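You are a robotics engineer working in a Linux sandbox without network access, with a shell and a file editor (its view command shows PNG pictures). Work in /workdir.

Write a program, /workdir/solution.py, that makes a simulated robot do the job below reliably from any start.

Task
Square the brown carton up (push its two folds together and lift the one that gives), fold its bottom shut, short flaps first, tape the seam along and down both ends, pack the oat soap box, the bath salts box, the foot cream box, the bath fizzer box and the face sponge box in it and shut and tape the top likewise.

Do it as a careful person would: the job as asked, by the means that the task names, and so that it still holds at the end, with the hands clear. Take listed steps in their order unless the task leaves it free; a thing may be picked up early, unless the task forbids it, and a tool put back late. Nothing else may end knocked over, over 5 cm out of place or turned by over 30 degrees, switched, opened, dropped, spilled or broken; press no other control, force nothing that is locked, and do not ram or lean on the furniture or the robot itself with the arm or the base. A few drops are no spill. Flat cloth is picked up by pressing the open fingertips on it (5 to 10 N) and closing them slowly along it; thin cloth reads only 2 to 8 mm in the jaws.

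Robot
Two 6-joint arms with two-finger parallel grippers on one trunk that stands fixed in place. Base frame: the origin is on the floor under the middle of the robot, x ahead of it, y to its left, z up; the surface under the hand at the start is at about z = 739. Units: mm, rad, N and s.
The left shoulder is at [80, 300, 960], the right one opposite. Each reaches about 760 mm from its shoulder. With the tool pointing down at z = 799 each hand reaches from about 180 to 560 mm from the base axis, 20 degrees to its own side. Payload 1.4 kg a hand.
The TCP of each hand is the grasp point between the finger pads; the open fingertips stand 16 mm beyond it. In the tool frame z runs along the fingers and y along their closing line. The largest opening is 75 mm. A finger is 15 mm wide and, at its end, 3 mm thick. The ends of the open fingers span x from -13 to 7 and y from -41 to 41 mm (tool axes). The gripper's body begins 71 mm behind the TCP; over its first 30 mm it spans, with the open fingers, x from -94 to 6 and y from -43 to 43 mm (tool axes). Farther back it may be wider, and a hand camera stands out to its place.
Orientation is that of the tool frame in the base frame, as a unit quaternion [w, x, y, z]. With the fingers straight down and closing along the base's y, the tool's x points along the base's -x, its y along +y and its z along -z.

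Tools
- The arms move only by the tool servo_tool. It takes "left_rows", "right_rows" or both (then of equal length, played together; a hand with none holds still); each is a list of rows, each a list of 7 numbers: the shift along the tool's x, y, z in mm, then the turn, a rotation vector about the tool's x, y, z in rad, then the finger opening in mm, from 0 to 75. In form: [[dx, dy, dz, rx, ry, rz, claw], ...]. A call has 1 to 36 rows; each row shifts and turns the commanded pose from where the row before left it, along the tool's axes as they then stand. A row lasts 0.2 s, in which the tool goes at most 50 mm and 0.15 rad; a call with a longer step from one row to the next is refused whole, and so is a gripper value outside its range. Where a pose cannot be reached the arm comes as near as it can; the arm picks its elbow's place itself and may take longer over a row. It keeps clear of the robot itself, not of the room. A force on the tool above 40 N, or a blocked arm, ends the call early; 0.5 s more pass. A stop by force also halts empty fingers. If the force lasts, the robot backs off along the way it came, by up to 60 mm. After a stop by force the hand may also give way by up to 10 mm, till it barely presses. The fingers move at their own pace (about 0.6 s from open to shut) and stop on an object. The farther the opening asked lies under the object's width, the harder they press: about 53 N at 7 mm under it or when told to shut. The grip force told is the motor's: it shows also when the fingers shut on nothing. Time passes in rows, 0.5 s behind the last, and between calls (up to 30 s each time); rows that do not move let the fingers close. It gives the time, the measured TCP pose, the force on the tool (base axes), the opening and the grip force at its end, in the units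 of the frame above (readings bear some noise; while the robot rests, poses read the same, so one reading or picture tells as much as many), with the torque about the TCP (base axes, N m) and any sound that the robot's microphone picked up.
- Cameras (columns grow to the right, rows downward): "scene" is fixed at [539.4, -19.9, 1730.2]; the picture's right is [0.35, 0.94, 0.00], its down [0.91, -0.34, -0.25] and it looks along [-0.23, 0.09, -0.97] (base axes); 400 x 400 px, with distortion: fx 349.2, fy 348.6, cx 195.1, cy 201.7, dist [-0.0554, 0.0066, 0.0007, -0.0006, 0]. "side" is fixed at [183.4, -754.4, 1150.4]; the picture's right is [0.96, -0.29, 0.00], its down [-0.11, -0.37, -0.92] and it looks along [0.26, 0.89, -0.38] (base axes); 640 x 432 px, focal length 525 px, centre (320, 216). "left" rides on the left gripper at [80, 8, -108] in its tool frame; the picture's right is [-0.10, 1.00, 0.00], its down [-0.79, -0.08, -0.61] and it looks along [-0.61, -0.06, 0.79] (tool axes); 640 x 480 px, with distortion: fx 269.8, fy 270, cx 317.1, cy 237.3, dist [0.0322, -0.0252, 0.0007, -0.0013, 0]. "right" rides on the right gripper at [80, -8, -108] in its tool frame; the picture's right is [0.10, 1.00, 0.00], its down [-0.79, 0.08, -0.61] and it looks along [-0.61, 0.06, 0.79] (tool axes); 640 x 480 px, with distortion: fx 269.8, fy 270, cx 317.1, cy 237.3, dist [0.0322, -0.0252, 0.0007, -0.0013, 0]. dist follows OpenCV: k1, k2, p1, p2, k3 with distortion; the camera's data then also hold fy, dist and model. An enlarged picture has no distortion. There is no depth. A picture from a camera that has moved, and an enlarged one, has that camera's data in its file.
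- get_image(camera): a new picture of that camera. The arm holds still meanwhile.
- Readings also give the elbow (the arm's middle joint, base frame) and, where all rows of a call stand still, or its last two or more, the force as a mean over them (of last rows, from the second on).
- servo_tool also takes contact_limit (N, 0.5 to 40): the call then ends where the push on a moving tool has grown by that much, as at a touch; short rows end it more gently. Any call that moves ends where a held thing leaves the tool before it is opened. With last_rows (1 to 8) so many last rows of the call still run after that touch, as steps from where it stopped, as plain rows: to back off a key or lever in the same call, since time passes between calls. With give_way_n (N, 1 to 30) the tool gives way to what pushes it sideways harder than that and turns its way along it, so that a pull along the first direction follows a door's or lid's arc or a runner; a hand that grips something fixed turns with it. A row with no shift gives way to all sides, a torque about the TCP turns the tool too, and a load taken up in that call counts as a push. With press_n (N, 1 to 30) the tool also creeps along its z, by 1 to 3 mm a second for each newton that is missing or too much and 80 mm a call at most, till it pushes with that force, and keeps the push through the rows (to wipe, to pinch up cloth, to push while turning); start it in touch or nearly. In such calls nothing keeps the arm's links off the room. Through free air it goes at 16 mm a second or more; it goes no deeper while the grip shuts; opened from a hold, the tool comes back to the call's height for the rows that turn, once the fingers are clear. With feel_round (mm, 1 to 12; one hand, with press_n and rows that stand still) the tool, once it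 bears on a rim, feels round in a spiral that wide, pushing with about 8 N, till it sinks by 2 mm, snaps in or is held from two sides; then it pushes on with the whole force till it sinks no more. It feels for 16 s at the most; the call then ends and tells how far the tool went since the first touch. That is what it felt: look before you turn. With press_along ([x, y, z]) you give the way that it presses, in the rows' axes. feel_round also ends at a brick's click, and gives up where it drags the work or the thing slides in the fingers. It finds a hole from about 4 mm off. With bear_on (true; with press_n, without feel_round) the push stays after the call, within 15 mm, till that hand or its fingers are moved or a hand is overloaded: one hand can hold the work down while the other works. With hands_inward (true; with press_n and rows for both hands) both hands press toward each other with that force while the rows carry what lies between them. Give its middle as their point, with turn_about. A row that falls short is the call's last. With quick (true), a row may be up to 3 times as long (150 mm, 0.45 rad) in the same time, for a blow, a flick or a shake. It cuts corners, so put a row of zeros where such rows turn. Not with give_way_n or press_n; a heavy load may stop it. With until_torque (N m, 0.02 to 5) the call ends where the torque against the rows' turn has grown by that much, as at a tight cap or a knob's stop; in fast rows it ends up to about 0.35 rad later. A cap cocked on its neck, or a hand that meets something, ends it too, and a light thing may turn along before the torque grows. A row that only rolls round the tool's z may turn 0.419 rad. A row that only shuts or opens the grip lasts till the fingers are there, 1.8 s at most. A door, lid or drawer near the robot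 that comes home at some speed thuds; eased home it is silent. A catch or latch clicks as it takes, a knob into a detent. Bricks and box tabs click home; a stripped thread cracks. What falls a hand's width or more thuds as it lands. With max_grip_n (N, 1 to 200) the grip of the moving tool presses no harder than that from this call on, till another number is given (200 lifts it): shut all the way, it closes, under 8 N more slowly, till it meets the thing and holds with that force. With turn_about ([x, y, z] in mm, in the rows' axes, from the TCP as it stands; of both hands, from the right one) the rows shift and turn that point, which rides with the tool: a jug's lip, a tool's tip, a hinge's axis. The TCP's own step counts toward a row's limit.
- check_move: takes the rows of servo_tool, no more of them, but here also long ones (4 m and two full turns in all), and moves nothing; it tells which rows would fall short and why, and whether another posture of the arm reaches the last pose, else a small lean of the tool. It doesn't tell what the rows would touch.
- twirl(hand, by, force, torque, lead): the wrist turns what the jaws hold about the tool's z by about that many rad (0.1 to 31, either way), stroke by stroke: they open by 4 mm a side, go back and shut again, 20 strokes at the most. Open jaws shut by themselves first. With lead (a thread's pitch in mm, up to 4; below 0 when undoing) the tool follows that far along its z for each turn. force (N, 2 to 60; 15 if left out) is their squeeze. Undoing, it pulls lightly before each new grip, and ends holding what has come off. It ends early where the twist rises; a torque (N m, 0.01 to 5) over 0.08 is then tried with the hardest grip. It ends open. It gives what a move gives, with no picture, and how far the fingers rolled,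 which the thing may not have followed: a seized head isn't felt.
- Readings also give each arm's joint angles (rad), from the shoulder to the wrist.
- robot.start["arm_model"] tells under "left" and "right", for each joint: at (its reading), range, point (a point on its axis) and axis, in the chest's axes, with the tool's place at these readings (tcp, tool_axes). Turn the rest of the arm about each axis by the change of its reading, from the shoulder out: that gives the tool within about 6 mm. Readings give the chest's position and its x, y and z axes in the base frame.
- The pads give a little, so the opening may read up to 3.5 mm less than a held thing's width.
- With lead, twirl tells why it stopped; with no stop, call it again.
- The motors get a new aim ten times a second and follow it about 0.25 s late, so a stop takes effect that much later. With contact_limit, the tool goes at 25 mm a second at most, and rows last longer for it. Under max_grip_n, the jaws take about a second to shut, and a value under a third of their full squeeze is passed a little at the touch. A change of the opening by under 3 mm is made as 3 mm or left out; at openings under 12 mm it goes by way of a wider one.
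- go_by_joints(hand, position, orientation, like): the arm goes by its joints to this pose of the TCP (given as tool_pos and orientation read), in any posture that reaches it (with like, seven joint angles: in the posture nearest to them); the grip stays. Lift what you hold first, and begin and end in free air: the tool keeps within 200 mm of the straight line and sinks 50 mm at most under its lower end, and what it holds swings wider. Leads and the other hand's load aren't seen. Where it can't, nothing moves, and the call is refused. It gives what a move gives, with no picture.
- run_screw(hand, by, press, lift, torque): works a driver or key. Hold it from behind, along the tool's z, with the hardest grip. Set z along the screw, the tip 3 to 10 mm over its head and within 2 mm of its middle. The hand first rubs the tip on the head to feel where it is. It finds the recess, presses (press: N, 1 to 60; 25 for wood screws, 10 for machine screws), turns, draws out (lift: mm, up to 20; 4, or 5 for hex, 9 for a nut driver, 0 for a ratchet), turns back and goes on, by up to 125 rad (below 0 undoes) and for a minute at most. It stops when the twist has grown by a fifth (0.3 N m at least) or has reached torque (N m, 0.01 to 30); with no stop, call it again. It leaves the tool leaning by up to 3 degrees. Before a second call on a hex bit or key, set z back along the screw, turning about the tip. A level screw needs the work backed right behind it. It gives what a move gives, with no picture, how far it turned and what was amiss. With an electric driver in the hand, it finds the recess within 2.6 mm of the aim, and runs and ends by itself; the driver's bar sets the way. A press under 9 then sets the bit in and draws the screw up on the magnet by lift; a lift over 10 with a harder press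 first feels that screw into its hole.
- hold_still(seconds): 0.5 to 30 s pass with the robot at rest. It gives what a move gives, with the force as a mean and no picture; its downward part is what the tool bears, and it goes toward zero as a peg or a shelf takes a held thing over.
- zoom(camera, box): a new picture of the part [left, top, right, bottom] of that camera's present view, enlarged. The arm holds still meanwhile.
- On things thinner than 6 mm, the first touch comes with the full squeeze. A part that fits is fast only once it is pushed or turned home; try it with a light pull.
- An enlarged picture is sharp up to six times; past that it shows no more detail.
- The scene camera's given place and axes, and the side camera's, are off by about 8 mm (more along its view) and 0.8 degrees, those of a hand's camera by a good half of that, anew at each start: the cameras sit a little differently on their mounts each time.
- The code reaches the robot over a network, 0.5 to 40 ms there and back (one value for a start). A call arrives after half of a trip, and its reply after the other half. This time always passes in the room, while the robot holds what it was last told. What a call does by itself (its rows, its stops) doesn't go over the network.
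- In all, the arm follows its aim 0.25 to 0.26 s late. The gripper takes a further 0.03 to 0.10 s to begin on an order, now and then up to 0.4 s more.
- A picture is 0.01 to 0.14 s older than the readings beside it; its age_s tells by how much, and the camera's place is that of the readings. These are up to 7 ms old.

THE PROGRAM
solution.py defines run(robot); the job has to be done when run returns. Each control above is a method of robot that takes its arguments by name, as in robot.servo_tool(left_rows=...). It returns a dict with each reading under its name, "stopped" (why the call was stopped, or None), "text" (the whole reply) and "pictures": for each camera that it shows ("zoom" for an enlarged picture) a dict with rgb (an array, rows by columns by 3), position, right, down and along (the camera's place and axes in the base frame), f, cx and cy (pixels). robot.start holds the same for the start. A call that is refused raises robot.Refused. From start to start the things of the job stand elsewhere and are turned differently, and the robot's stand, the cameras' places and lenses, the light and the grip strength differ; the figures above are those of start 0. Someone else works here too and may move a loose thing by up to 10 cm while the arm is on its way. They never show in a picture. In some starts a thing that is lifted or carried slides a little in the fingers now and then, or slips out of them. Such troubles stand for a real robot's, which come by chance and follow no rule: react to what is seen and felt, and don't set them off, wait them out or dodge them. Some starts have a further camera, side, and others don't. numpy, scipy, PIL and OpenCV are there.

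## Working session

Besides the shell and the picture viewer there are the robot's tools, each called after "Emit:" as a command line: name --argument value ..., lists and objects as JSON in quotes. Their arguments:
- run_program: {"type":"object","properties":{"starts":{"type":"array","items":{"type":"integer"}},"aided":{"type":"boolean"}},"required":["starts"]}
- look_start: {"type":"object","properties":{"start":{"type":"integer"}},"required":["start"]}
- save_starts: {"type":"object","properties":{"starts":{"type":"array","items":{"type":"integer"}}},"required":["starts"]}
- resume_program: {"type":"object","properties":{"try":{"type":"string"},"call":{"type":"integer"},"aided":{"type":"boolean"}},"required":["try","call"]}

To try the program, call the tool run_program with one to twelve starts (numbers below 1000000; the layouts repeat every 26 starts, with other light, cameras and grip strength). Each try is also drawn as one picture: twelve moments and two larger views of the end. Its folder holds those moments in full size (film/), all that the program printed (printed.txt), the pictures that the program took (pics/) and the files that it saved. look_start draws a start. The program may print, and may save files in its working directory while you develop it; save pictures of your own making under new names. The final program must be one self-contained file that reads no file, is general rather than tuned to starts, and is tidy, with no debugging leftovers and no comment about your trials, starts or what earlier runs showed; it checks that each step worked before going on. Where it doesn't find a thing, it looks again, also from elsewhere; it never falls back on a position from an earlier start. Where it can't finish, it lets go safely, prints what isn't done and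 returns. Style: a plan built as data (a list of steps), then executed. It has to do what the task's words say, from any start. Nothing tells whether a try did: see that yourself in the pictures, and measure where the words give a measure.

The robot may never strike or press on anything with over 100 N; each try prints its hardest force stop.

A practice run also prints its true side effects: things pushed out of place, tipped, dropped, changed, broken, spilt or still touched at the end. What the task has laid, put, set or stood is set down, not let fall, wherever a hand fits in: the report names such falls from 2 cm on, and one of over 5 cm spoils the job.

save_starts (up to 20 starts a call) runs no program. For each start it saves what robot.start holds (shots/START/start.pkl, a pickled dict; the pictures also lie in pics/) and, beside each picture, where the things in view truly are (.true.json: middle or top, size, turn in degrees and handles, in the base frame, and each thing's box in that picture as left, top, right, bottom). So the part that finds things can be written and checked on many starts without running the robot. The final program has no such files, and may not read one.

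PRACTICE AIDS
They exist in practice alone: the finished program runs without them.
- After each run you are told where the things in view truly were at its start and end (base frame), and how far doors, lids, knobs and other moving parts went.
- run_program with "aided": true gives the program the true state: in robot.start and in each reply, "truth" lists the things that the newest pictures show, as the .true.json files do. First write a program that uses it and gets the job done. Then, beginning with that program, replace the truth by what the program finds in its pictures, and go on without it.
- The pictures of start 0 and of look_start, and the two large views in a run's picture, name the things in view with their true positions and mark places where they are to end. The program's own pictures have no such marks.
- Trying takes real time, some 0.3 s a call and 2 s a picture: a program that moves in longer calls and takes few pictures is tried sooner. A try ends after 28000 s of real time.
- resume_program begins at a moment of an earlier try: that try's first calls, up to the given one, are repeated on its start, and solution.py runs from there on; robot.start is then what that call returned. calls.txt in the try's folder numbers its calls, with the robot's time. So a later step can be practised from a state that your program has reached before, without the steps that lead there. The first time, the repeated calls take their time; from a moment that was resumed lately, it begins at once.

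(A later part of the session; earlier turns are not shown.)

```bash
cd /workdir && wc -l src/*.py && cat src/f_bench.py
```

```text
   209 src/a_geometry.py
   317 src/b_motion.py
   227 src/c_vision.py
   361 src/d_find.py
   240 src/e_paths.py
   247 src/f_bench.py
   608 src/g_job.py
  2209 total
from e_paths import *

# ---------------------------------------------------------------- what is on the table

SURVEY = [(-0.03, 0.13, 2.53, -0.35, 1.13, 1.62), (-0.01, 0.46, 1.95, 0.53, 0.68, 1.43),
          (1.0, 0.56, 0.96, 1.33, 1.82, 1.69), (0.84, 0.83, 0.83, 1.18, 1.72, -0.83),
          (0.89, -0.08, 2.62, 0, 2.41, -1.8), (0.24, 0.25, 1.26, 1.36, 1.21, -1.45)]
EASY = 0.25
MOVES = [vec(*move) for move in itertools.product(range(-270, 181, 30), range(-240, 241, 40), range(-80, 81, 8))]
NUDGES = [vec(*move) for move in itertools.product((0, 15, -15), (0, 10, -10, 20, -20), (0, 4, -4))]
Ways = namedtuple("Ways", "make options load", defaults=(NO_LOAD,))
Ways.__doc__ = "The paths make(*option) that would do a thing, with this load in the right hand."


def ways(make, *choices, load=NO_LOAD):
    return Ways(make, list(itertools.product(*choices)), load)


def inside(block, area):
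    """How far a block keeps from the edges of the one that it stands on."""
    at = area.pose.inverse() @ block.pose
    return (area.half - np.abs(at.p) - np.abs(at.R) @ block.half)[:2].min()


class Bench:
    """Keeps track of the things on the table, and chooses places and paths among them."""

    def __init__(self, robot):
        self.rig = Rig(robot)
        self.eyes = Eyes(self.rig)
        self.table = self.height = self.carton = self.gun = self.gun_home = None
        self.guesses, self.packed = [], {}

    def note(self, *what, **how):  # DEV
        pass  # DEV

    def survey(self):
        rig, eyes, height = self.rig, self.eyes, 739
        rig.blocks = {"table": Block(Pose((900, 0, 750)), vec(750, 1200, 80)),
                      "leaflet": Block(Pose((800, 0, 850)), vec(240, 900, 400)),
                      "wall": Block(Pose((400, 580, 1000)), vec(900, 200, 900))}
        rig.park("right", "left")
        views = [eyes.look("scene", vec(520, y, height), 560) for y in (-330, 0, 330)]
        more = []
        for h, target in (("left", vec(470, 330, height)), ("right", vec(430, -520, height))):
            for q in SURVEY:
                rig.travel(h, Aim(tool_pose(h, q), 75))
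                more.append(eyes.look(h))
            eyes.peer(h, target, 390)
            views.append(eyes.look(h))
            rig.park(h)
            views.append(eyes.look(h))
        self.height = eyes.calibrate(views + more, height)
        self.note("survey", views=views + more)  # DEV
        self.table = table = find_table(views + more, self.height)
        rig.blocks = {"table": table, "leaflet": find_leaflet(views, table),
                      "wall": Block(table.pose @ Pose((0, table.half[1] + 200, 0)), vec(1500, 200, 1500))}
        self.take_inventory(views)

    def take_inventory(self, views):
        blocks, table = self.rig.blocks, self.table
        self.gun = table.pose @ Pose(table.half * (0, -0.8, 1))
        self.see_gun(views)
        self.gun_home = self.gun
        blocks["tape tray"] = find_tray(views, (170, 335, 12), self.gun @ Pose((-140, 50, -29)))
        spots = [spot(views, name, table, 22, 30, self.screens()) for name in GIFTS]
        places = [place for place, amount in spots if amount > 0.3]
        middle = np.median(places or [table.pose @ (table.half * (-0.5, 0.6, 1)) + 22 * UP], 0)
        close = self.eyes.watch(middle, hands=["left"])
        blocks["gift tray"] = tray = find_tray(views + close, (190, 280, 12), Pose(middle - 16 * UP))
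        for name in GIFTS:
            blocks[name] = tray
            self.see_gift(name, views + close)
        x, y, _ = (tray.pose.p + self.gun @ HANDLE) / 2
        self.guesses = [lying(level(x, y, self.height + 7, heading(self.gun @ HUB - tray.pose.p)), 0)]
        self.see_carton(views)

    def screens(self):
        return [block for name, block in self.rig.blocks.items()
                if name in ("leaflet", "tape gun", "handle", "carton")]

    def seek(self, what, find, place, views):
        """Find a thing in the given views, else in new ones of its place, else of those beside it."""
        places = [place + y * self.table.pose.R[:, 1] for y in (0, 130, -130)]
        for views in itertools.chain([views] if views else [], map(self.eyes.watch, places)):
            found = find(views, 48) or find(views, 160)
            self.note(what, views=views, found=found)  # DEV
            if found:
                return found
        raise Failed("the %s is not to be seen" % what)

    def see_gun(self, views=None):
        def find(views, reach):
            return find_gun(views, self.table, self.gun if self.gun_home and reach < 100 else None)
        self.mark("tape gun", self.seek("tape gun", find, self.gun @ HUB, views))

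    def see_gift(self, name, views=None):
        blocks = self.rig.blocks
        x, y, _ = place = blocks[name].pose.p
        sizes = [np.roll(2 * blocks[name].half, k) for k in range(1 if views else 3)]

        def find(views, reach):
            area = self.table if reach > 100 else Block(Pose((x, y, self.height)), vec(130, 130, 0))
            return find_gift(views, area, name, sizes, blocks["gift tray"], self.screens())
        blocks[name] = self.seek(name, find, place, views)

    def see(self, name, views=None):
        """Find the tape gun or a box again; gives its pose."""
        if name in GIFTS:
            self.see_gift(name, views)
        else:
            self.see_gun(views)
        return self.place(name)

    def place(self, name):
        return self.rig.blocks[name].pose if name in GIFTS else self.gun

    def mark(self, name, pose):
        blocks = self.rig.blocks
        if name in GIFTS:
            blocks[name] = blocks[name]._replace(pose=pose)
        else:
            self.gun = pose
            blocks[name] = Block(pose @ Pose((-75, 51, 0)), vec(87, 64, 29))
            blocks["handle"] = Block(pose @ Pose(HANDLE), vec(63, 11, 16))

    def see_packed(self, name, box, views):
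        """Note where a box lies in the carton's frame, if its edges show near where it should."""
        frame, walls = self.carton.pose, self.carton.panels()[:8]
        pose, support = Tracer(views, None, walls).locate(solid(2 * box.half), frame @ box.pose, 24, range(-12, 13, 4), 4)
        self.note(name, views=views, found=pose, option=support)  # DEV
        if support < 0.45:
            raise Failed("the %s does not show in the carton" % name)
        self.packed[name] = box._replace(pose=frame.inverse() @ pose)
        self.rig.blocks.pop(name, None)

    def see_lost(self, name):
        """Look for a box in the carton, and else beside it."""
        carton, sizes = self.carton, [np.roll(GIFTS[name], k) for k in range(3)]
        self.eyes.peer(PACKER, carton.pose.p, 380, (0, 25))
        views = [self.eyes.look(PACKER), *self.eyes.watch(carton.pose.p)]
        floor = Block(carton.pose @ Pose((FLOOR + self.base(name) - 7) * UP), vec(100, 65, 0))
        box = find_gift(views, floor, name, sizes, None, carton.panels()[:8])
        self.note(name, views=views, found=box)  # DEV
        if box:
            self.packed[name] = box._replace(pose=carton.pose.inverse() @ box.pose)
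            self.rig.blocks.pop(name, None)
        else:
            self.see_gift(name)

    def base(self, name):
        """How high over the carton's floor a box is to rest."""
        under = self.packed.get(SLOTS[name].under)
        return 2 * under.half[2] if under else 0

    def see_load(self, hand, pivot=ZERO, swing=6):
        """Measure how a load has shifted in the fingers, and swung about a point of the tool's frame."""
        arm, tool = self.rig.arms[hand], self.rig.pose(hand)
        name, view = arm.load.names[0], self.eyes.look(hand)
        view.free[:] = np.inf
        half = self.rig.blocks[name].half

        def held(x):
            return tool @ Pose(pivot + x[:3], turn(EY, x[3])) @ Pose(-pivot) @ arm.load.grasp.inverse()

        if name in GIFTS:
            x = Tracer([view], name).refine(lambda x: [Block(held(x), half)], (7, 1, 2, swing))
        else:
            x = fit_reel(view, held, (7, 1.5, 0, swing))
        arm.load = load(name, half, held(x * (1, 0, 1, 1)).inverse() @ tool)
        self.note("load", option=tuple(x.round(1)), views=[view])  # DEV
        return norm(x[:3])

    def see_carton(self, views=None):
        """Find the carton in whichever of the guessed states fits best."""
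        def find(views, reach):
            tracer = Tracer(views)
            fits = [find_carton(tracer, guess, reach) for guess in self.guesses]
            carton, support = max(fits, key=lambda fit: fit[1])
            self.supports = [fit[1] for fit in fits]  # DEV
            return carton if support > 0.48 else None
        self.expect(self.seek("carton", find, self.guesses[0].pose.p, views))

    def expect(self, carton, *others):
        self.carton, self.guesses = carton, [carton, *others]
        self.rig.blocks["carton"] = carton.bounds()

    def rate(self, ways, ignore=(), **limits):
        """The ease of the best of some ways, its option and its paths."""
        arm = self.rig.arms["right"]
        held, arm.load = arm.load, ways.load
        best = self.rig.best(ways.make, ways.options, ("carton", "other arm", *ignore), **limits)
        arm.load = held
        return best

    def choose(self, purpose, ways, ignore=(), enough=EASY + 0.1):
        """The option and the paths of the best of some ways."""
        ease, option, paths = self.rate(ways, ignore, least=-0.15, enough=enough)
        self.note(purpose, ease=ease, option=option)  # DEV
        if not paths:
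            raise Failed("the arms have no room for " + purpose)
        return option, paths

    def room(self, block, own=("carton",), overhang=0):
        """How far a block on the table is from the table's edge and from other things."""
        points = stretches([block]).mean(1)
        balls = np.column_stack([points, np.zeros(len(points))])
        others = [Block(b.pose, b.half + 60 * UP * name.endswith("tray"))
                  for name, b in self.rig.blocks.items() if name not in ("table", *own)]
        return min(inside(block, self.table) + overhang, *(block_gap(balls, other) for other in others + ROBOT_BLOCKS))

    def spots(self, name, half, sideways, wish):
        """The free poses on the table and on its tray for a thing's foot, those near a wish first."""
        tray = "gift tray" if name in GIFTS else "tape tray"
        block, spots = self.rig.blocks[tray], []
        places = [block.pose @ vec(x, y, 1) for x in (0, -30, 30) for y in range(-100, 101, 25)]
        places += [vec(x, y, self.height) for x in range(240, 561, 40) for y in sideways]
        for place in sorted(places, key=lambda place: norm((place - wish)[:2]) + 150 * (place[2] == self.height)):
            for yaw in range(0, 360, 20):
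                foot = Block(level(*place, yaw) + half * UP, half)
                on_tray = place[2] != self.height
                if (not on_tray or inside(foot, block) > 20) and self.room(foot, (name, "handle", on_tray and tray)) > 25:
                    spots.append(foot.pose)
        return spots

    def station(self, carton, needs, space=lambda carton: [carton]):
        """A place near a carton's with room for space(carton), where needs(carton) can be done."""
        def cost(move):
            return 0.08 * move.any() + norm(move * (1, 1, 2)) / 3000

        overhang = 45 if carton.below else 0 if carton.is_upright else 55
        best, chosen, found = -0.4, ZERO, carton
        for moves in (MOVES, NUDGES):
            for move in sorted((chosen + move for move in moves), key=cost):
                least = best + cost(move)
                if least >= EASY:
                    break
                moved = carton._replace(pose=Pose(carton.pose.p + move * (1, 1, 0), turn(UP, move[2]) @ carton.pose.R))
                ease = min(EASY, *(self.room(state.bounds(), overhang=overhang) / 80 for state in space(moved)))
                for need in needs(moved) if ease > least else ():
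                    ease = min(ease, self.rate(need, ["table"], enough=ease, least=least)[0])
                    if ease <= least:
                        break
                if ease > least:
                    best, chosen, found = ease - cost(move), move, moved
        self.note("station", ease=best, option=(*found.pose.p[:2], heading(found.pose.R[:, 0]), apart(found.pose, carton.pose)))  # DEV
        return found
```

```bash
cd /workdir && cat src/g_job.py
```

```text
from f_bench import *

# ---------------------------------------------------------------- the ways to do each thing

SWINGS = sorted(range(-72, 73, 12), key=abs)
INWARD = [R for R in TURNS if R[1, 2] > 0.45 and R[2, 2] < -0.4]
GIFT_GRASPS = sorted(itertools.product(range(-60, 61, 15), (0, 10, -10, 20, -20), (0, 12, -12, 24, -24)),
                     key=lambda grasp: np.abs(grasp) @ (1, 4, 3))
GUN = load("tape gun", None, TAPING_GRASP)


def slidings(course, point, out, force):
    """The ways for each hand to lead the carton through some states."""
    body, poses = course[0].bounds(), [carton.pose for carton in course]
    return [ways(functools.partial(sliding, body, poses, h, point + s * out * (body.half + 3), s * out, force),
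                 (10, 25, 40, 55), (0, 30, 45, 55)) for h, s in SIDE.items()]


def draggings(course, point, out, force):
    """The ways for each hand to drag the flat carton by its upper face."""
    body, poses = course[0].bounds(), [carton.pose for carton in course]
    return [ways(functools.partial(sliding, body, poses, h, point + 115 * s * out, -EY, force), (10, 25, 40), [0])
            for h, s in SIDE.items()]


def squarings(carton):
    def outline(*option):
        return {h: path[1:3] + path[6::3] for h, path in squaring(carton, *option).items()}
    return ways(outline, (42, 36, 30), (0.2, 0, 0.4, 0.55), (0, -20, 20))


def reachings(carton):
    def reach(hand, swing):
        return {hand: standing(carton.pose, carton.pose, hand, swing, 1 if swing > 0 else -1, 0)[hand][:2]}
    return ways(reach, SIDE, SWINGS)


def short_foldings(carton):
    """The ways for each hand alone, and for both together."""
    one = functools.cache(functools.partial(short_folding, carton))
    left, right = (ways(functools.partial(one, h), (15, 30, 0, 40), (0, 15 * s, 30 * s)) for h, s in SIDE.items())
    return [left, right, ways(lambda a, b: {**left.make(*a), **right.make(*b)}, left.options, right.options)]


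def long_foldings(carton, side):
    return ways(functools.partial(long_folding, carton, side), SIDE, (0, 80, -80, 60, -60), ROOFS)


def holdings(carton):
    right = [gun_aim(carton.top, place) for place in (READY, *STRIP[1][:2])]
    return ways(lambda lean: {"right": right, "left": holding(carton, lean)["left"][::2]}, (35, 25, 45), load=GUN)


def steadyings(carton):
    """The gun's way over the far half of the seam, and the ways for the left hand beside it."""
    right = [gun_aim(carton.top, place) for place in (*STRIP[2][:2], *STRIP[3][:2], TEAR)]

    def both(R, along):
        left = steadying(carton.top, R, along)["left"]
        return {"right": right, "left": left[:1] * 2 + left[2:] * 3}
    return [ways(lambda: {"right": right}, load=GUN), ways(both, INWARD, (50, 90), load=GUN)]


def tapings(carton):
    alone, steadied = steadyings(carton)
    return [alone, holdings(carton), steadied]


def closings(carton):
    return [*tapings(carton), long_foldings(carton, 1), long_foldings(carton.bent(1, 45), -1)]


def rolled(carton):
    """The carton as it rolls a quarter turn over its far foot edge."""
    bounds = carton.bounds()
    corner = np.sign((np.cross(UP, carton.pose.R[:, 0]) + UP) @ carton.pose.R) * (0, 1, 1)
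    edge = bounds.pose @ Pose(-corner * bounds.half)
    return [carton._replace(pose=edge @ Pose(ZERO, turn(EX, a)) @ edge.inverse() @ carton.pose)
            for a in range(0, 91, 15)]


def rollings(carton):
    """The fingertips lift it by points low on the near side, between which it swings."""
    R = carton.pose.R
    return slidings(rolled(carton), np.cross(UP, R[:, 0]) @ R * (0, 55, 36) - 22 * UP @ R, EX, 8)


def placings(carton):
    return [ways(functools.partial(placing, carton, GIFTS[name] / 2, slot, 35 * bool(slot.under)),
                 (12, 5, 0), (0, -8), (0, 180), (20, 0)) for name, slot in SLOTS.items()]


# ---------------------------------------------------------------- the job

class Job(Bench):
    """The steps. Each does what is still missing of its goal, and raises Failed if it falls short."""

    crease, aside = 9, 0

    def approach(self, paths):
        """Bring the hands to the first aims of their paths, and an idle one out of the way."""
        rig = self.rig
        for h in SIDE:
            if h not in paths and not rig.arms[h].load.weight:
                rig.park(h)
        for h, path in paths.items():
            if h == "left" and "right" in paths and rig.gaps(h, rig.arms[h].solve(path[0].pose)[0], 0, rig.blocks) < 30:
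                rig.park("right")
            rig.travel(h, path[0])

    def follow(self, paths, first=1, last=None, **options):
        self.rig.move({h: path[first:last] for h, path in paths.items()}, **options)

    def let_go(self):
        """Bring the hands clear, and put what they hold back where it lay."""
        self.rig.withdraw()
        for h, arm in self.rig.arms.items():
            if arm.load.weight:
                self.set_down(h, self.place(arm.load.names[0]))
        self.rig.park()

    # ------------------------------------------------------------ moving things

    def carry(self, paths, states):
        """Lead the carton between two fingertips; on the way it may come to be in any of some states."""
        self.approach(paths)
        self.guesses += states
        self.follow(paths, 1, 2, speed=12)
        self.rig.lead({h: path[2:-2] for h, path in paths.items()}, 12)
        self.note("lags", option=self.rig.lags[4 - len(paths["left"]):])  # DEV
        self.follow(paths, -2, speed=12)

    def slide(self, goal):
        """Slide the carton toward a goal between two fingertips."""
        carton = self.carton
        leadings = draggings if carton.is_flat else slidings
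        if carton.is_flat:
            force, grips = 5, [(vec(25, -3, along), EX) for along in (0, 35, -35)]
        else:
            force, z = (6 + len(self.packed) / 2, 10) if carton.below else (2 + carton.flaps[0] / 22, -22)
            grips = [(vec(0, along, z), EX) for along in (0, 35, -35)]
            if abs(carton.pose.R[2, 2]) > 0.9:
                grips += [(vec(along, 0, z), s * EY) for along in (0, 60, -60) for s in (1, -1)]

        def course(share, steps):
            return [carton._replace(pose=carton.pose.toward(goal.pose, t)) for t in np.linspace(0, share, steps + 1)]

        best = 0, None
        for share, grip in itertools.product((1, 0.6, 0.3), grips):
            rated = [self.rate(way, ["table"], enough=0.35, least=best[0] / share)
                     for way in leadings(course(share, 4), *grip, force)]
            merit = share * min(rated[0][0], rated[1][0], 0.35 - norm(grip[0]) / 600)
            if merit > best[0] + 0.001:
                best = merit, (share, grip, *rated)
        if not best[1]:
            raise Failed("the arms have no room for moving the carton")
        share, grip, left, right = best[1]
        self.note("slide", option=(share, grip[0], left[:2], right[:2]))  # DEV
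        states = course(share, math.ceil(share * apart(carton.pose, goal.pose) / 25))
        paths = {h: way.make(*best[1])[h]
                 for h, way, best in zip(SIDE, leadings(states + states[-1:], *grip, force), (left, right))}
        self.carry(paths, states[:0:-4])
        self.expect(states[-1])
        self.see_carton()

    def bring(self, needs, *space):
        """Move the carton to where the hands can do what is needed."""
        for _ in range(5):
            goal = self.station(self.carton, needs, *space)
            if apart(goal.pose, self.carton.pose) < 1:
                return
            self.slide(goal)

    def pickings(self, name, pose, hand, grasp):
        """Down to a thing, with the fingers open round it."""
        blocks = self.rig.blocks
        wide = min(75, 20 + 2 * np.abs(grasp.R[:, 1]) @ blocks[name].half) if name in GIFTS else 60
        way = UP - 0.5 * (pose @ grasp).R[:, 2] * (1, 1, 0)
        near = [Block(block.pose + -6 * UP * other.endswith("tray"), block.half)
                for other, block in blocks.items() if other not in (name, "handle")]
        return {hand: [Aim(pose @ grasp + up * way, round(wide), ZERO, near) for up in (70, 32, 0)]}

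    def take(self, name, hand, grasp):
        """Look at a thing from just over it, grip it and lift it."""
        rig, moved = self.rig, np.inf
        for _ in range(7):
            before, half = self.place(name), rig.blocks[name].half
            over, *down = self.pickings(name, before, hand, grasp)[hand]
            if rig.ease({hand: [over, *down]}, (*rig.blocks, "other arm")) < -0.2:
                raise Failed("the %s has been moved out of the hand's reach" % name)
            if apart(over.pose, rig.arms[hand].aim.pose) > 30:
                self.approach({hand: [over]})
            if moved < 4:
                break
            rig.wait(0.5)
            seen = self.see(name, [self.eyes.look(hand)])
            turns = range(0, 360, 90 if half[0] == half[1] else 180) if name in GIFTS else [0]
            self.mark(name, min((seen @ level(0, 0, 0, yaw) for yaw in turns), key=lambda pose: apart(pose, before)))
            moved = norm(seen.p - before.p)
        lag = rig.steer(hand, down, 12)
        rig.grip(hand, 0, GENTLY if name in GIFTS else 200)
        self.note("grip", option=(lag, rig.width(hand), rig.reading[hand + "_grasp_force"]))  # DEV
        rig.arms[hand].load = load(name, half, squared(grasp))
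        thickness = 2 * half[np.abs(grasp.R[:, 1]).argmax()] if name in GIFTS else 22
        if (not -5 < rig.width(hand) - thickness < 3 + apart(grasp, squared(grasp)) / 3
                or self.see_load(hand, *(grasp.inverse().p, 2) * (name in GIFTS)) > 14):
            self.release(hand, over.grip)
            raise Failed("the fingers have missed the " + name)
        rig.move({hand: Aim(over.pose, 0)}, 15)

    def release(self, hand, opening):
        self.rig.arms[hand].load = NO_LOAD
        self.rig.grip(hand, opening, GENTLY)
        self.rig.grip(hand, opening)

    def set_down(self, hand, pose):
        rig, arm = self.rig, self.rig.arms[hand]
        name = arm.load.names[0]
        self.approach({hand: [Aim(pose @ arm.load.grasp + 60 * UP, 0)]})
        self.see_load(hand)
        over, _, low = self.pickings(name, pose, hand, arm.load.grasp)[hand]
        rig.move({hand: Aim(low.pose + 12 * UP, 0)}, 15)
        arm.load = NO_LOAD
        self.mark(name, pose)
        try:
            rig.move({hand: Aim(low.pose, 0)}, 4, rest=1)
        finally:
            self.release(hand, low.grip)
        rig.move({hand: over})
        self.see(name, [self.eyes.look(hand)])

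    # ------------------------------------------------------------ squaring

    def reach_folds(self):
        """Bring the fingertips down beside both folds; gives their paths."""
        carton = self.carton
        paths = squaring(carton, *self.choose("squaring", squarings(carton), ["table"], 0.2)[0], self.crease)
        self.approach(paths)
        self.guesses = [lying(carton.flat, angle) for angle in (34, 0, 22, 50, 70, 90)]
        self.follow(paths, 1, 2, speed=10, rest=2)
        return paths

    def pry(self, paths):
        """Push the left fold against the right hand, which lifts the other fold till it gives."""
        rig = self.rig
        lags = {h: rig.lag(h, path[1]) for h, path in paths.items()}
        for h in SIDE:
            paths[h] = shifted(paths[h], -lags["right"] * (1, 1, 0) - lags[h] * UP)

        def go(*stages, wider=0, share=1):
            aims = {h: [Aim(path[k].pose, path[k].grip and path[k].grip + wider, share * path[k].force) for k in stages]
                    for h, path in paths.items()}
            rig.move(aims, 8, rest=1)
            return norm(rig.pose("right") @ TIP - rig.pose("left") @ TIP)

        for wider in (0, 3.5, -3.5):
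            if go(2, wider=wider) < 360 or (shut := go(3, wider=wider)) < 340:
                self.note("slipped", option=(wider, rig.width("right")), snap=None)  # DEV
                self.crease -= 0.7
                raise Failed("a fingertip has slipped over its fold")
            self.note("shut", option=(*lags.values(), shut, rig.width("right")), snap=None)  # DEV
            if go(4, 5, 6, wider=wider) < shut - 8:
                go(7, 8, 9, wider=wider)
                go(8, 7, wider=wider, share=0.3)
                go(6, wider=wider, share=0)
                return
            go(3, wider=wider)
        raise Failed("the carton's folds do not give")

    def unfold(self):
        if self.carton.is_flat:
            self.bring(lambda carton: [squarings(carton), reachings(lying(carton.flat, 90))],
                       lambda carton: [carton, lying(carton.flat, 98)])
            self.pry(self.reach_folds())
            self.expect(*self.guesses)
            self.rig.withdraw()
            self.see_carton()
        if self.carton.is_flat:
            raise Failed("the carton has fallen flat again")

    def square(self):
        rig, flat = self.rig, self.carton.flat
        self.follow(self.reach_folds(), 2, speed=10)
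        self.note("square", snap=None)  # DEV
        onward = overbending(flat, rig.pose("right"))
        self.follow(onward, 0, 1, speed=6, rest=1)
        rig.shift("left", flat.R @ (-20, 0, 20))
        rig.shift("left", flat.R @ (-110, -40, 130))
        self.follow(onward, 1, 4, speed=10)
        self.note("over", snap=None)  # DEV
        rig.wait(10)
        self.follow(onward, 4, speed=12)
        self.expect(*self.guesses[::-1])
        self.see_carton()
        if abs(self.carton.skew) > 7:
            raise Failed("the carton does not stay square")

    def stand(self):
        first = self.carton
        if first.is_upright:
            return

        def standings(last):
            return ways(functools.partial(standing, first.pose, last.pose), SIDE, SWINGS, (1, -1))

        upright = first._replace(pose=level(*first.pose.p[:2], self.height + BRIM, heading(first.pose.R[:, 0])))
        last = self.station(upright, lambda carton: [*short_foldings(carton), standings(carton)])
        (hand, *_), paths = self.choose("standing the carton up", standings(last))
        self.approach(paths)
        self.guesses += [last, upright]
        try:
            self.follow(paths, 1, 4, rest=2)
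            self.follow(paths, 4, -1, speed=18)
        finally:
            self.rig.grip(hand, 40)
        self.follow(paths, -1)
        self.expect(last, first)
        self.see_carton()
        if not self.carton.is_upright:
            raise Failed("the carton does not stand")

    # ------------------------------------------------------------ folding

    def fold_short(self):
        self.bring(short_foldings)
        _, paths = self.choose("the short flaps", short_foldings(self.carton)[2])
        self.approach(paths)
        self.follow(paths, speed=10)
        self.note("in", snap=None)  # DEV
        self.rig.wait(15)
        self.rig.move({h: [Aim(aim.pose, 0) for aim in path[-2:3:-1]] for h, path in paths.items()}, 15)
        self.expect(self.carton._replace(flaps=(90, 0, 90, 0)))
        self.rig.move({h: Aim(arm.aim.pose + 45 * UP, 0) for h, arm in self.rig.arms.items()})
        self.see_carton()
        if min(self.carton.flaps[::2]) < 81:
            raise Failed("a short flap does not stay down")

    def fold_long(self):
        self.bring(closings)
        for side in (1, -1):
            if self.carton.flaps[2 - side] < 30:
                _, paths = self.choose("a long flap", long_foldings(self.carton, side))
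                self.approach(paths)
                self.follow(paths, 1, -1, speed=10)
                self.note("long", snap=None)  # DEV
                self.rig.wait(10)
                self.follow(paths, -1, speed=14)
                self.expect(self.carton.bent(2 - side, 45))
                self.see_carton()
        if min(self.carton.flaps[1::2]) < 30:
            raise Failed("a long flap has not been folded")

    def turn_over(self):
        if not self.carton.below:
            self.expect(Carton(self.carton.pose @ Pose(ZERO, turn(EX, 180)), below=90, skew=-self.carton.skew))
        while not self.carton.is_upright:
            self.bring(rollings, lambda carton: rolled(carton)[::6])
            first, last = rolled(self.carton)[::6]
            left, right = (self.choose("turning the carton over", way)[1] for way in rollings(first))
            self.carry({**left, **right}, [last])
            self.expect(last, first)
            self.see_carton()
            if self.carton.pose.R[2, 2] < first.pose.R[2, 2] + 0.5:
                raise Failed("the carton has not rolled over")

    # ------------------------------------------------------------ taping

    def move_gun(self, goals, grasps=()):
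        """Lay the gun at one of some poses, where the hand can then take it in these grasps."""
        def whole(goal, lean, flip):
            holds = [(self.gun, gun_grasp(lean, flip)), *((goal, g) for g in (gun_grasp(lean, flip), *grasps))]
            return {"right": [aim for pose, grasp in holds
                              for aim in self.pickings("tape gun", pose, "right", grasp)["right"][::2]]}

        (goal, *grasp), _ = self.choose("moving the tape gun", ways(whole, goals, (0, 15, 30, 45), (1, -1)),
                                        self.rig.blocks, 0.2)
        self.take("tape gun", "right", gun_grasp(*grasp))
        self.set_down("right", goal)

    def turn_gun(self):
        """Lay the gun across its tray, unless the wrist can already take it the right way round."""
        as_it_lies = ways(lambda: self.pickings("tape gun", self.gun, "right", TAPING_GRASP))
        if self.rate(as_it_lies, self.rig.blocks)[0] < 0:
            hubs = self.spots("tape gun", vec(42, 42, 29), range(-680, -159, 40), self.gun @ HUB)
            guns = [hub @ Pose(-HUB * (1, 1, 0)) for hub in hubs]
            self.move_gun([gun for gun in guns if self.room(Block(gun @ Pose((-140, 45, 0)), vec(155, 50, 29)),
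                                                            ("tape gun", "handle", "tape tray"), 200) > 20],
                          [TAPING_GRASP])

    def return_gun(self):
        self.move_gun([self.gun_home @ level(*HUB, yaw) @ Pose(-HUB - back * EX)
                       for back in (0, 15) for yaw in (0, 8, -8)])
        if apart(self.gun @ Pose(HUB), self.gun_home @ Pose(HUB)) > 50:
            raise Failed("the tape gun is not at its place")

    def hold(self):
        """Press the long flaps shut with the left hand."""
        paths = holding(self.carton, *self.choose("holding the flaps", holdings(self.carton), enough=EASY)[0])
        self.approach(paths)
        self.follow(paths, speed=10, rest=2)
        self.note("held", snap=None)  # DEV
        if self.rig.lag("left", paths["left"][-1])[2] < -14:
            raise Failed("the long flaps do not shut")

    def roll(self, stroke):
        """Press the roller on and run it along a stroke; tells whether tape was heard to come off."""
        rig, top, normal = self.rig, self.carton.top @ Pose(self.aside * EY), stroke.normal
        first, last, off = vec(*stroke.first), vec(*stroke.last), vec(normal[0], normal[2], 0)
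        press, trim, heard = 5.5 + 1.5 * normal[2], ZERO, len(rig.sounds)
        legs = np.linspace(first, last, 2 + int(norm((last - first)[:2]) / 22 + 0.5))
        self.see_load("right")
        grasp = rig.arms["right"].load.grasp
        o = []  # DEV
        for place, force in ((first + (24, 10, 0) * off, 0), (first, 1), *((leg, press) for leg in legs),
                             (last + 2 * off, 0), (last + 12 * off, 0)):
            aim = gun_aim(top, place, grasp, -force * normal)
            n = len(rig.sounds)  # DEV
            rig.move({"right": aim._replace(pose=aim.pose + top.R @ trim)}, 7, rest=1)
            lag = rig.lag("right", aim) @ top.R
            trim = np.clip(trim + 0.7 * (lag - normal * (lag @ normal) * (force > 0)), -20, 20)
            o.append("%d,%d,%d" % tuple(((place[0], 0, place[1]) - lag).round()) + "".join(w[0].upper() for w in rig.sounds[n:]))  # DEV
        self.note("roll", option=o[2:])  # DEV
        return rig.sounds[heard:].count("rip") >= len(legs) - 2

    def lay_strip(self, stroke):
        for self.aside in self.aside + vec(0, -16, 16):
            if self.roll(stroke):
                return
        raise Failed("the tape does not stick")

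    def tape(self):
        self.bring(tapings)
        rig, top = self.rig, self.carton.top

        def gun_at(place):
            return gun_aim(top, place, rig.arms["right"].load.grasp)

        steady = steadying(top, *self.choose("steadying the carton", steadyings(self.carton)[1])[0])
        self.turn_gun()
        self.take("tape gun", "right", TAPING_GRASP)
        self.hold()
        self.aside = 0
        self.expect(self.carton._replace(flaps=(90,) * 4), self.carton._replace(flaps=(90, 45, 90, 45)))
        rig.travel("right", gun_at(READY))
        self.lay_strip(STRIP[0])
        rig.move({"right": gun_at((-134, 24, 5))}, 10)
        self.lay_strip(STRIP[1])
        rig.shift("left", 60 * UP, speed=12)
        rig.travel("left", steady["left"][0])
        self.lay_strip(STRIP[2])
        rig.move({"right": gun_at((150, 24, 56))}, 10)
        self.follow(steady, speed=10, rest=1)
        self.lay_strip(STRIP[3])
        heard = len(rig.sounds)
        for lift in (0, 25, 50):
            if "snap" not in rig.sounds[heard:]:
                rig.move({"right": gun_at(TEAR + lift * EY)}, 15)
        self.note("cut", option=rig.sounds[heard:], snap=None)  # DEV
        rig.move({"left": steady["left"][1::-1]}, 12)
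        self.set_down("right", self.gun)
        self.see_carton()
        if min(self.carton.flaps[1::2]) < 62:
            raise Failed("the tape does not hold the flaps")

    # ------------------------------------------------------------ packing

    def make_ready(self):
        """Move the open carton to where the packing hand reaches into it."""
        self.bring(placings)

    def packings(self, name):
        box, hand, slot, base = self.rig.blocks[name], PACKER, SLOTS[name], self.base(name)

        def whole(lean, tilt, facing, yaw, entry):
            half = np.abs(turn(UP, facing) @ box.half)
            picked = self.pickings(name, box.pose, hand, gift_grasp(box.half, slot, facing, tilt))
            return {hand: picked[hand][::2] + placing(self.carton, half, slot, base, lean, tilt, yaw, entry)[hand]}
        return ways(whole, (12, 5, 0), (0, -8), facings(box.half), (0, 180), (20, 0))

    def fetch(self, name):
        """Set a box that is hard to reach down where the packing hand can take it from above."""
        box, slot = self.rig.blocks[name], SLOTS[name]

        def picked(pose, slant, facing):
            return self.pickings(name, pose, PACKER, gift_grasp(box.half, slot, facing, *slant))

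        (slant, facing), _ = self.choose("reaching the " + name, ways(functools.partial(picked, box.pose), GIFT_GRASPS,
                                                                      facings(box.half)), self.rig.blocks, 0.1)
        best = 0, None
        for pose in self.spots(name, box.half, range(-40, 641, 40), vec(400, 260, 0)):
            if best[0] < EASY:
                holds = ways(picked, [pose], [slant[:1]], [facing]), ways(picked, [pose], [[0]], facings(box.half))
                ease = min(self.rate(hold, self.rig.blocks, least=best[0])[0] for hold in holds)
                if ease > best[0]:
                    best = ease, pose
        if not best[1]:
            raise Failed("there is no room to set the %s down" % name)
        self.take(name, PACKER, gift_grasp(box.half, slot, facing, *slant))
        self.set_down(PACKER, best[1])

    def pack(self, name):
        rig, hand = self.rig, PACKER
        if self.rate(self.packings(name), rig.blocks, enough=0.05)[0] < 0.05:
            self.fetch(name)
        (_, tilt, facing, *_), paths = self.choose("packing the " + name, self.packings(name), rig.blocks, 0.12)
        over, _, *path = paths[hand]
        grasp = gift_grasp(rig.blocks[name].half, SLOTS[name], facing, tilt)
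        self.take(name, hand, grasp)
        rig.travel(hand, path[0])
        self.see_load(hand)
        slid = path[-1].pose.R @ (rig.arms[hand].load.centre - grasp.inverse().p)
        rig.steer(hand, shifted(path[1:-2], -slid), 14)
        for across in (0, 6, -6):
            down = shifted(path[-2:], across * self.carton.pose.R[:, 1] - slid)
            lag = rig.steer(hand, [down[0], *down], 14, 30)
            self.note("low", option=lag)  # DEV
            if lag[2] > -9:
                break
        else:
            raise Failed("the %s does not go in" % name)
        self.release(hand, over.grip - 13)
        rig.move({hand: [Aim(aim.pose) for aim in path[-2:0:-1]]}, 14)
        half = np.abs(turn(UP, facing) @ rig.blocks[name].half).round(1)
        place = vec(0, 32 * SLOTS[name].side, FLOOR + self.base(name) + half[2])
        self.see_packed(name, Block(Pose(place), half), [self.eyes.look(hand)])
        self.note("placed", inside=1)  # DEV
        rig.move({hand: Aim(path[0].pose)})

    def spread(self):
        """Open the fingers between the two outer boxes, which slides them to the walls."""
        rig, hand = self.rig, PACKER
        across = np.mean([box.pose.p[1] for box in self.packed.values()])
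        _, paths = self.choose("the gap in the carton", ways(functools.partial(spreading, self.carton, across),
                                                             (0, 180), (20, 0)))
        path, middle = paths[hand], self.carton.pose.R @ (0, -1 - across, 0)
        self.approach(paths)
        rig.steer(hand, path[1:], 14)
        rig.move({hand: [Aim(path[-1].pose + t * middle, 39 * t) for t in (0.35, 0.55, 0.75, 0.88, 1)]}, rest=3)
        rig.move({hand: [Aim(aim.pose + middle, 20) for aim in path[:0:-1]]}, 14)
        views = [self.eyes.look(hand)]
        for name, (pose, half) in self.packed.items():
            self.see_packed(name, Block(Pose((pose.p[0], 44 * SLOTS[name].side, pose.p[2])), half), views)
        self.note("spread", inside=1)  # DEV
        rig.move({hand: Aim(path[0].pose)})
        if np.ptp([box.pose.p[1] for box in self.packed.values()]) < 93:
            raise Failed("the gap between the boxes is too narrow")

    # ------------------------------------------------------------ carrying the plan out

    def recover(self, step):
        """After a failure, bring the hands clear and see how things stand."""
        self.let_go()
        if self.carton:
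            self.see_carton()
            for name in step.things:
                if name in GIFTS:
                    self.see_lost(name)
                else:
                    self.see_gun()

    def attempt(self, step):
        for tries in range(4):
            try:
                if tries:
                    self.recover(step)
                if not self.packed.keys() & step.things:
                    step.action(self, *GIFTS.keys() & step.things)
                return True
            except Failed as trouble:
                print("%s: %s" % (step.goal, trouble))
                self.note("failed", failed=1)  # DEV
        return False


Step = namedtuple("Step", "goal action things", defaults=((),))


def shutting(end):
    return [Step("fold the short %s flaps in" % end, Job.fold_short),
            Step("fold the long %s flaps over them" % end, Job.fold_long),
            Step("tape the %s seam along and down both ends" % end, Job.tape, ["tape gun"])]


def packing(*names):
    return [Step("pack the " + name, Job.pack, [name]) for name in names]


PLAN = [Step("find the things on the table", Job.survey),
        Step("push the carton's folds together and lift the one that gives", Job.unfold),
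        Step("square the carton up", Job.square),
        Step("stand it with its bottom up", Job.stand),
        *shutting("bottom"),
        Step("turn the carton over", Job.turn_over),
        Step("bring it within reach", Job.make_ready),
        *packing("bath salts box", "oat soap box"),
        Step("make room between them", Job.spread),
        *packing("foot cream box", "face sponge box", "bath fizzer box"),
        *shutting("top"),
        Step("put the tape gun back", Job.return_gun, ["tape gun"])]


def run(robot):
    job = Job(robot)
    for k, step in enumerate(PLAN):
        if not job.attempt(step):
            print("Not done: " + "; ".join(step.goal for step in PLAN[k:]))
            break
    job.attempt(Step("bring the hands clear", Job.let_go))
```

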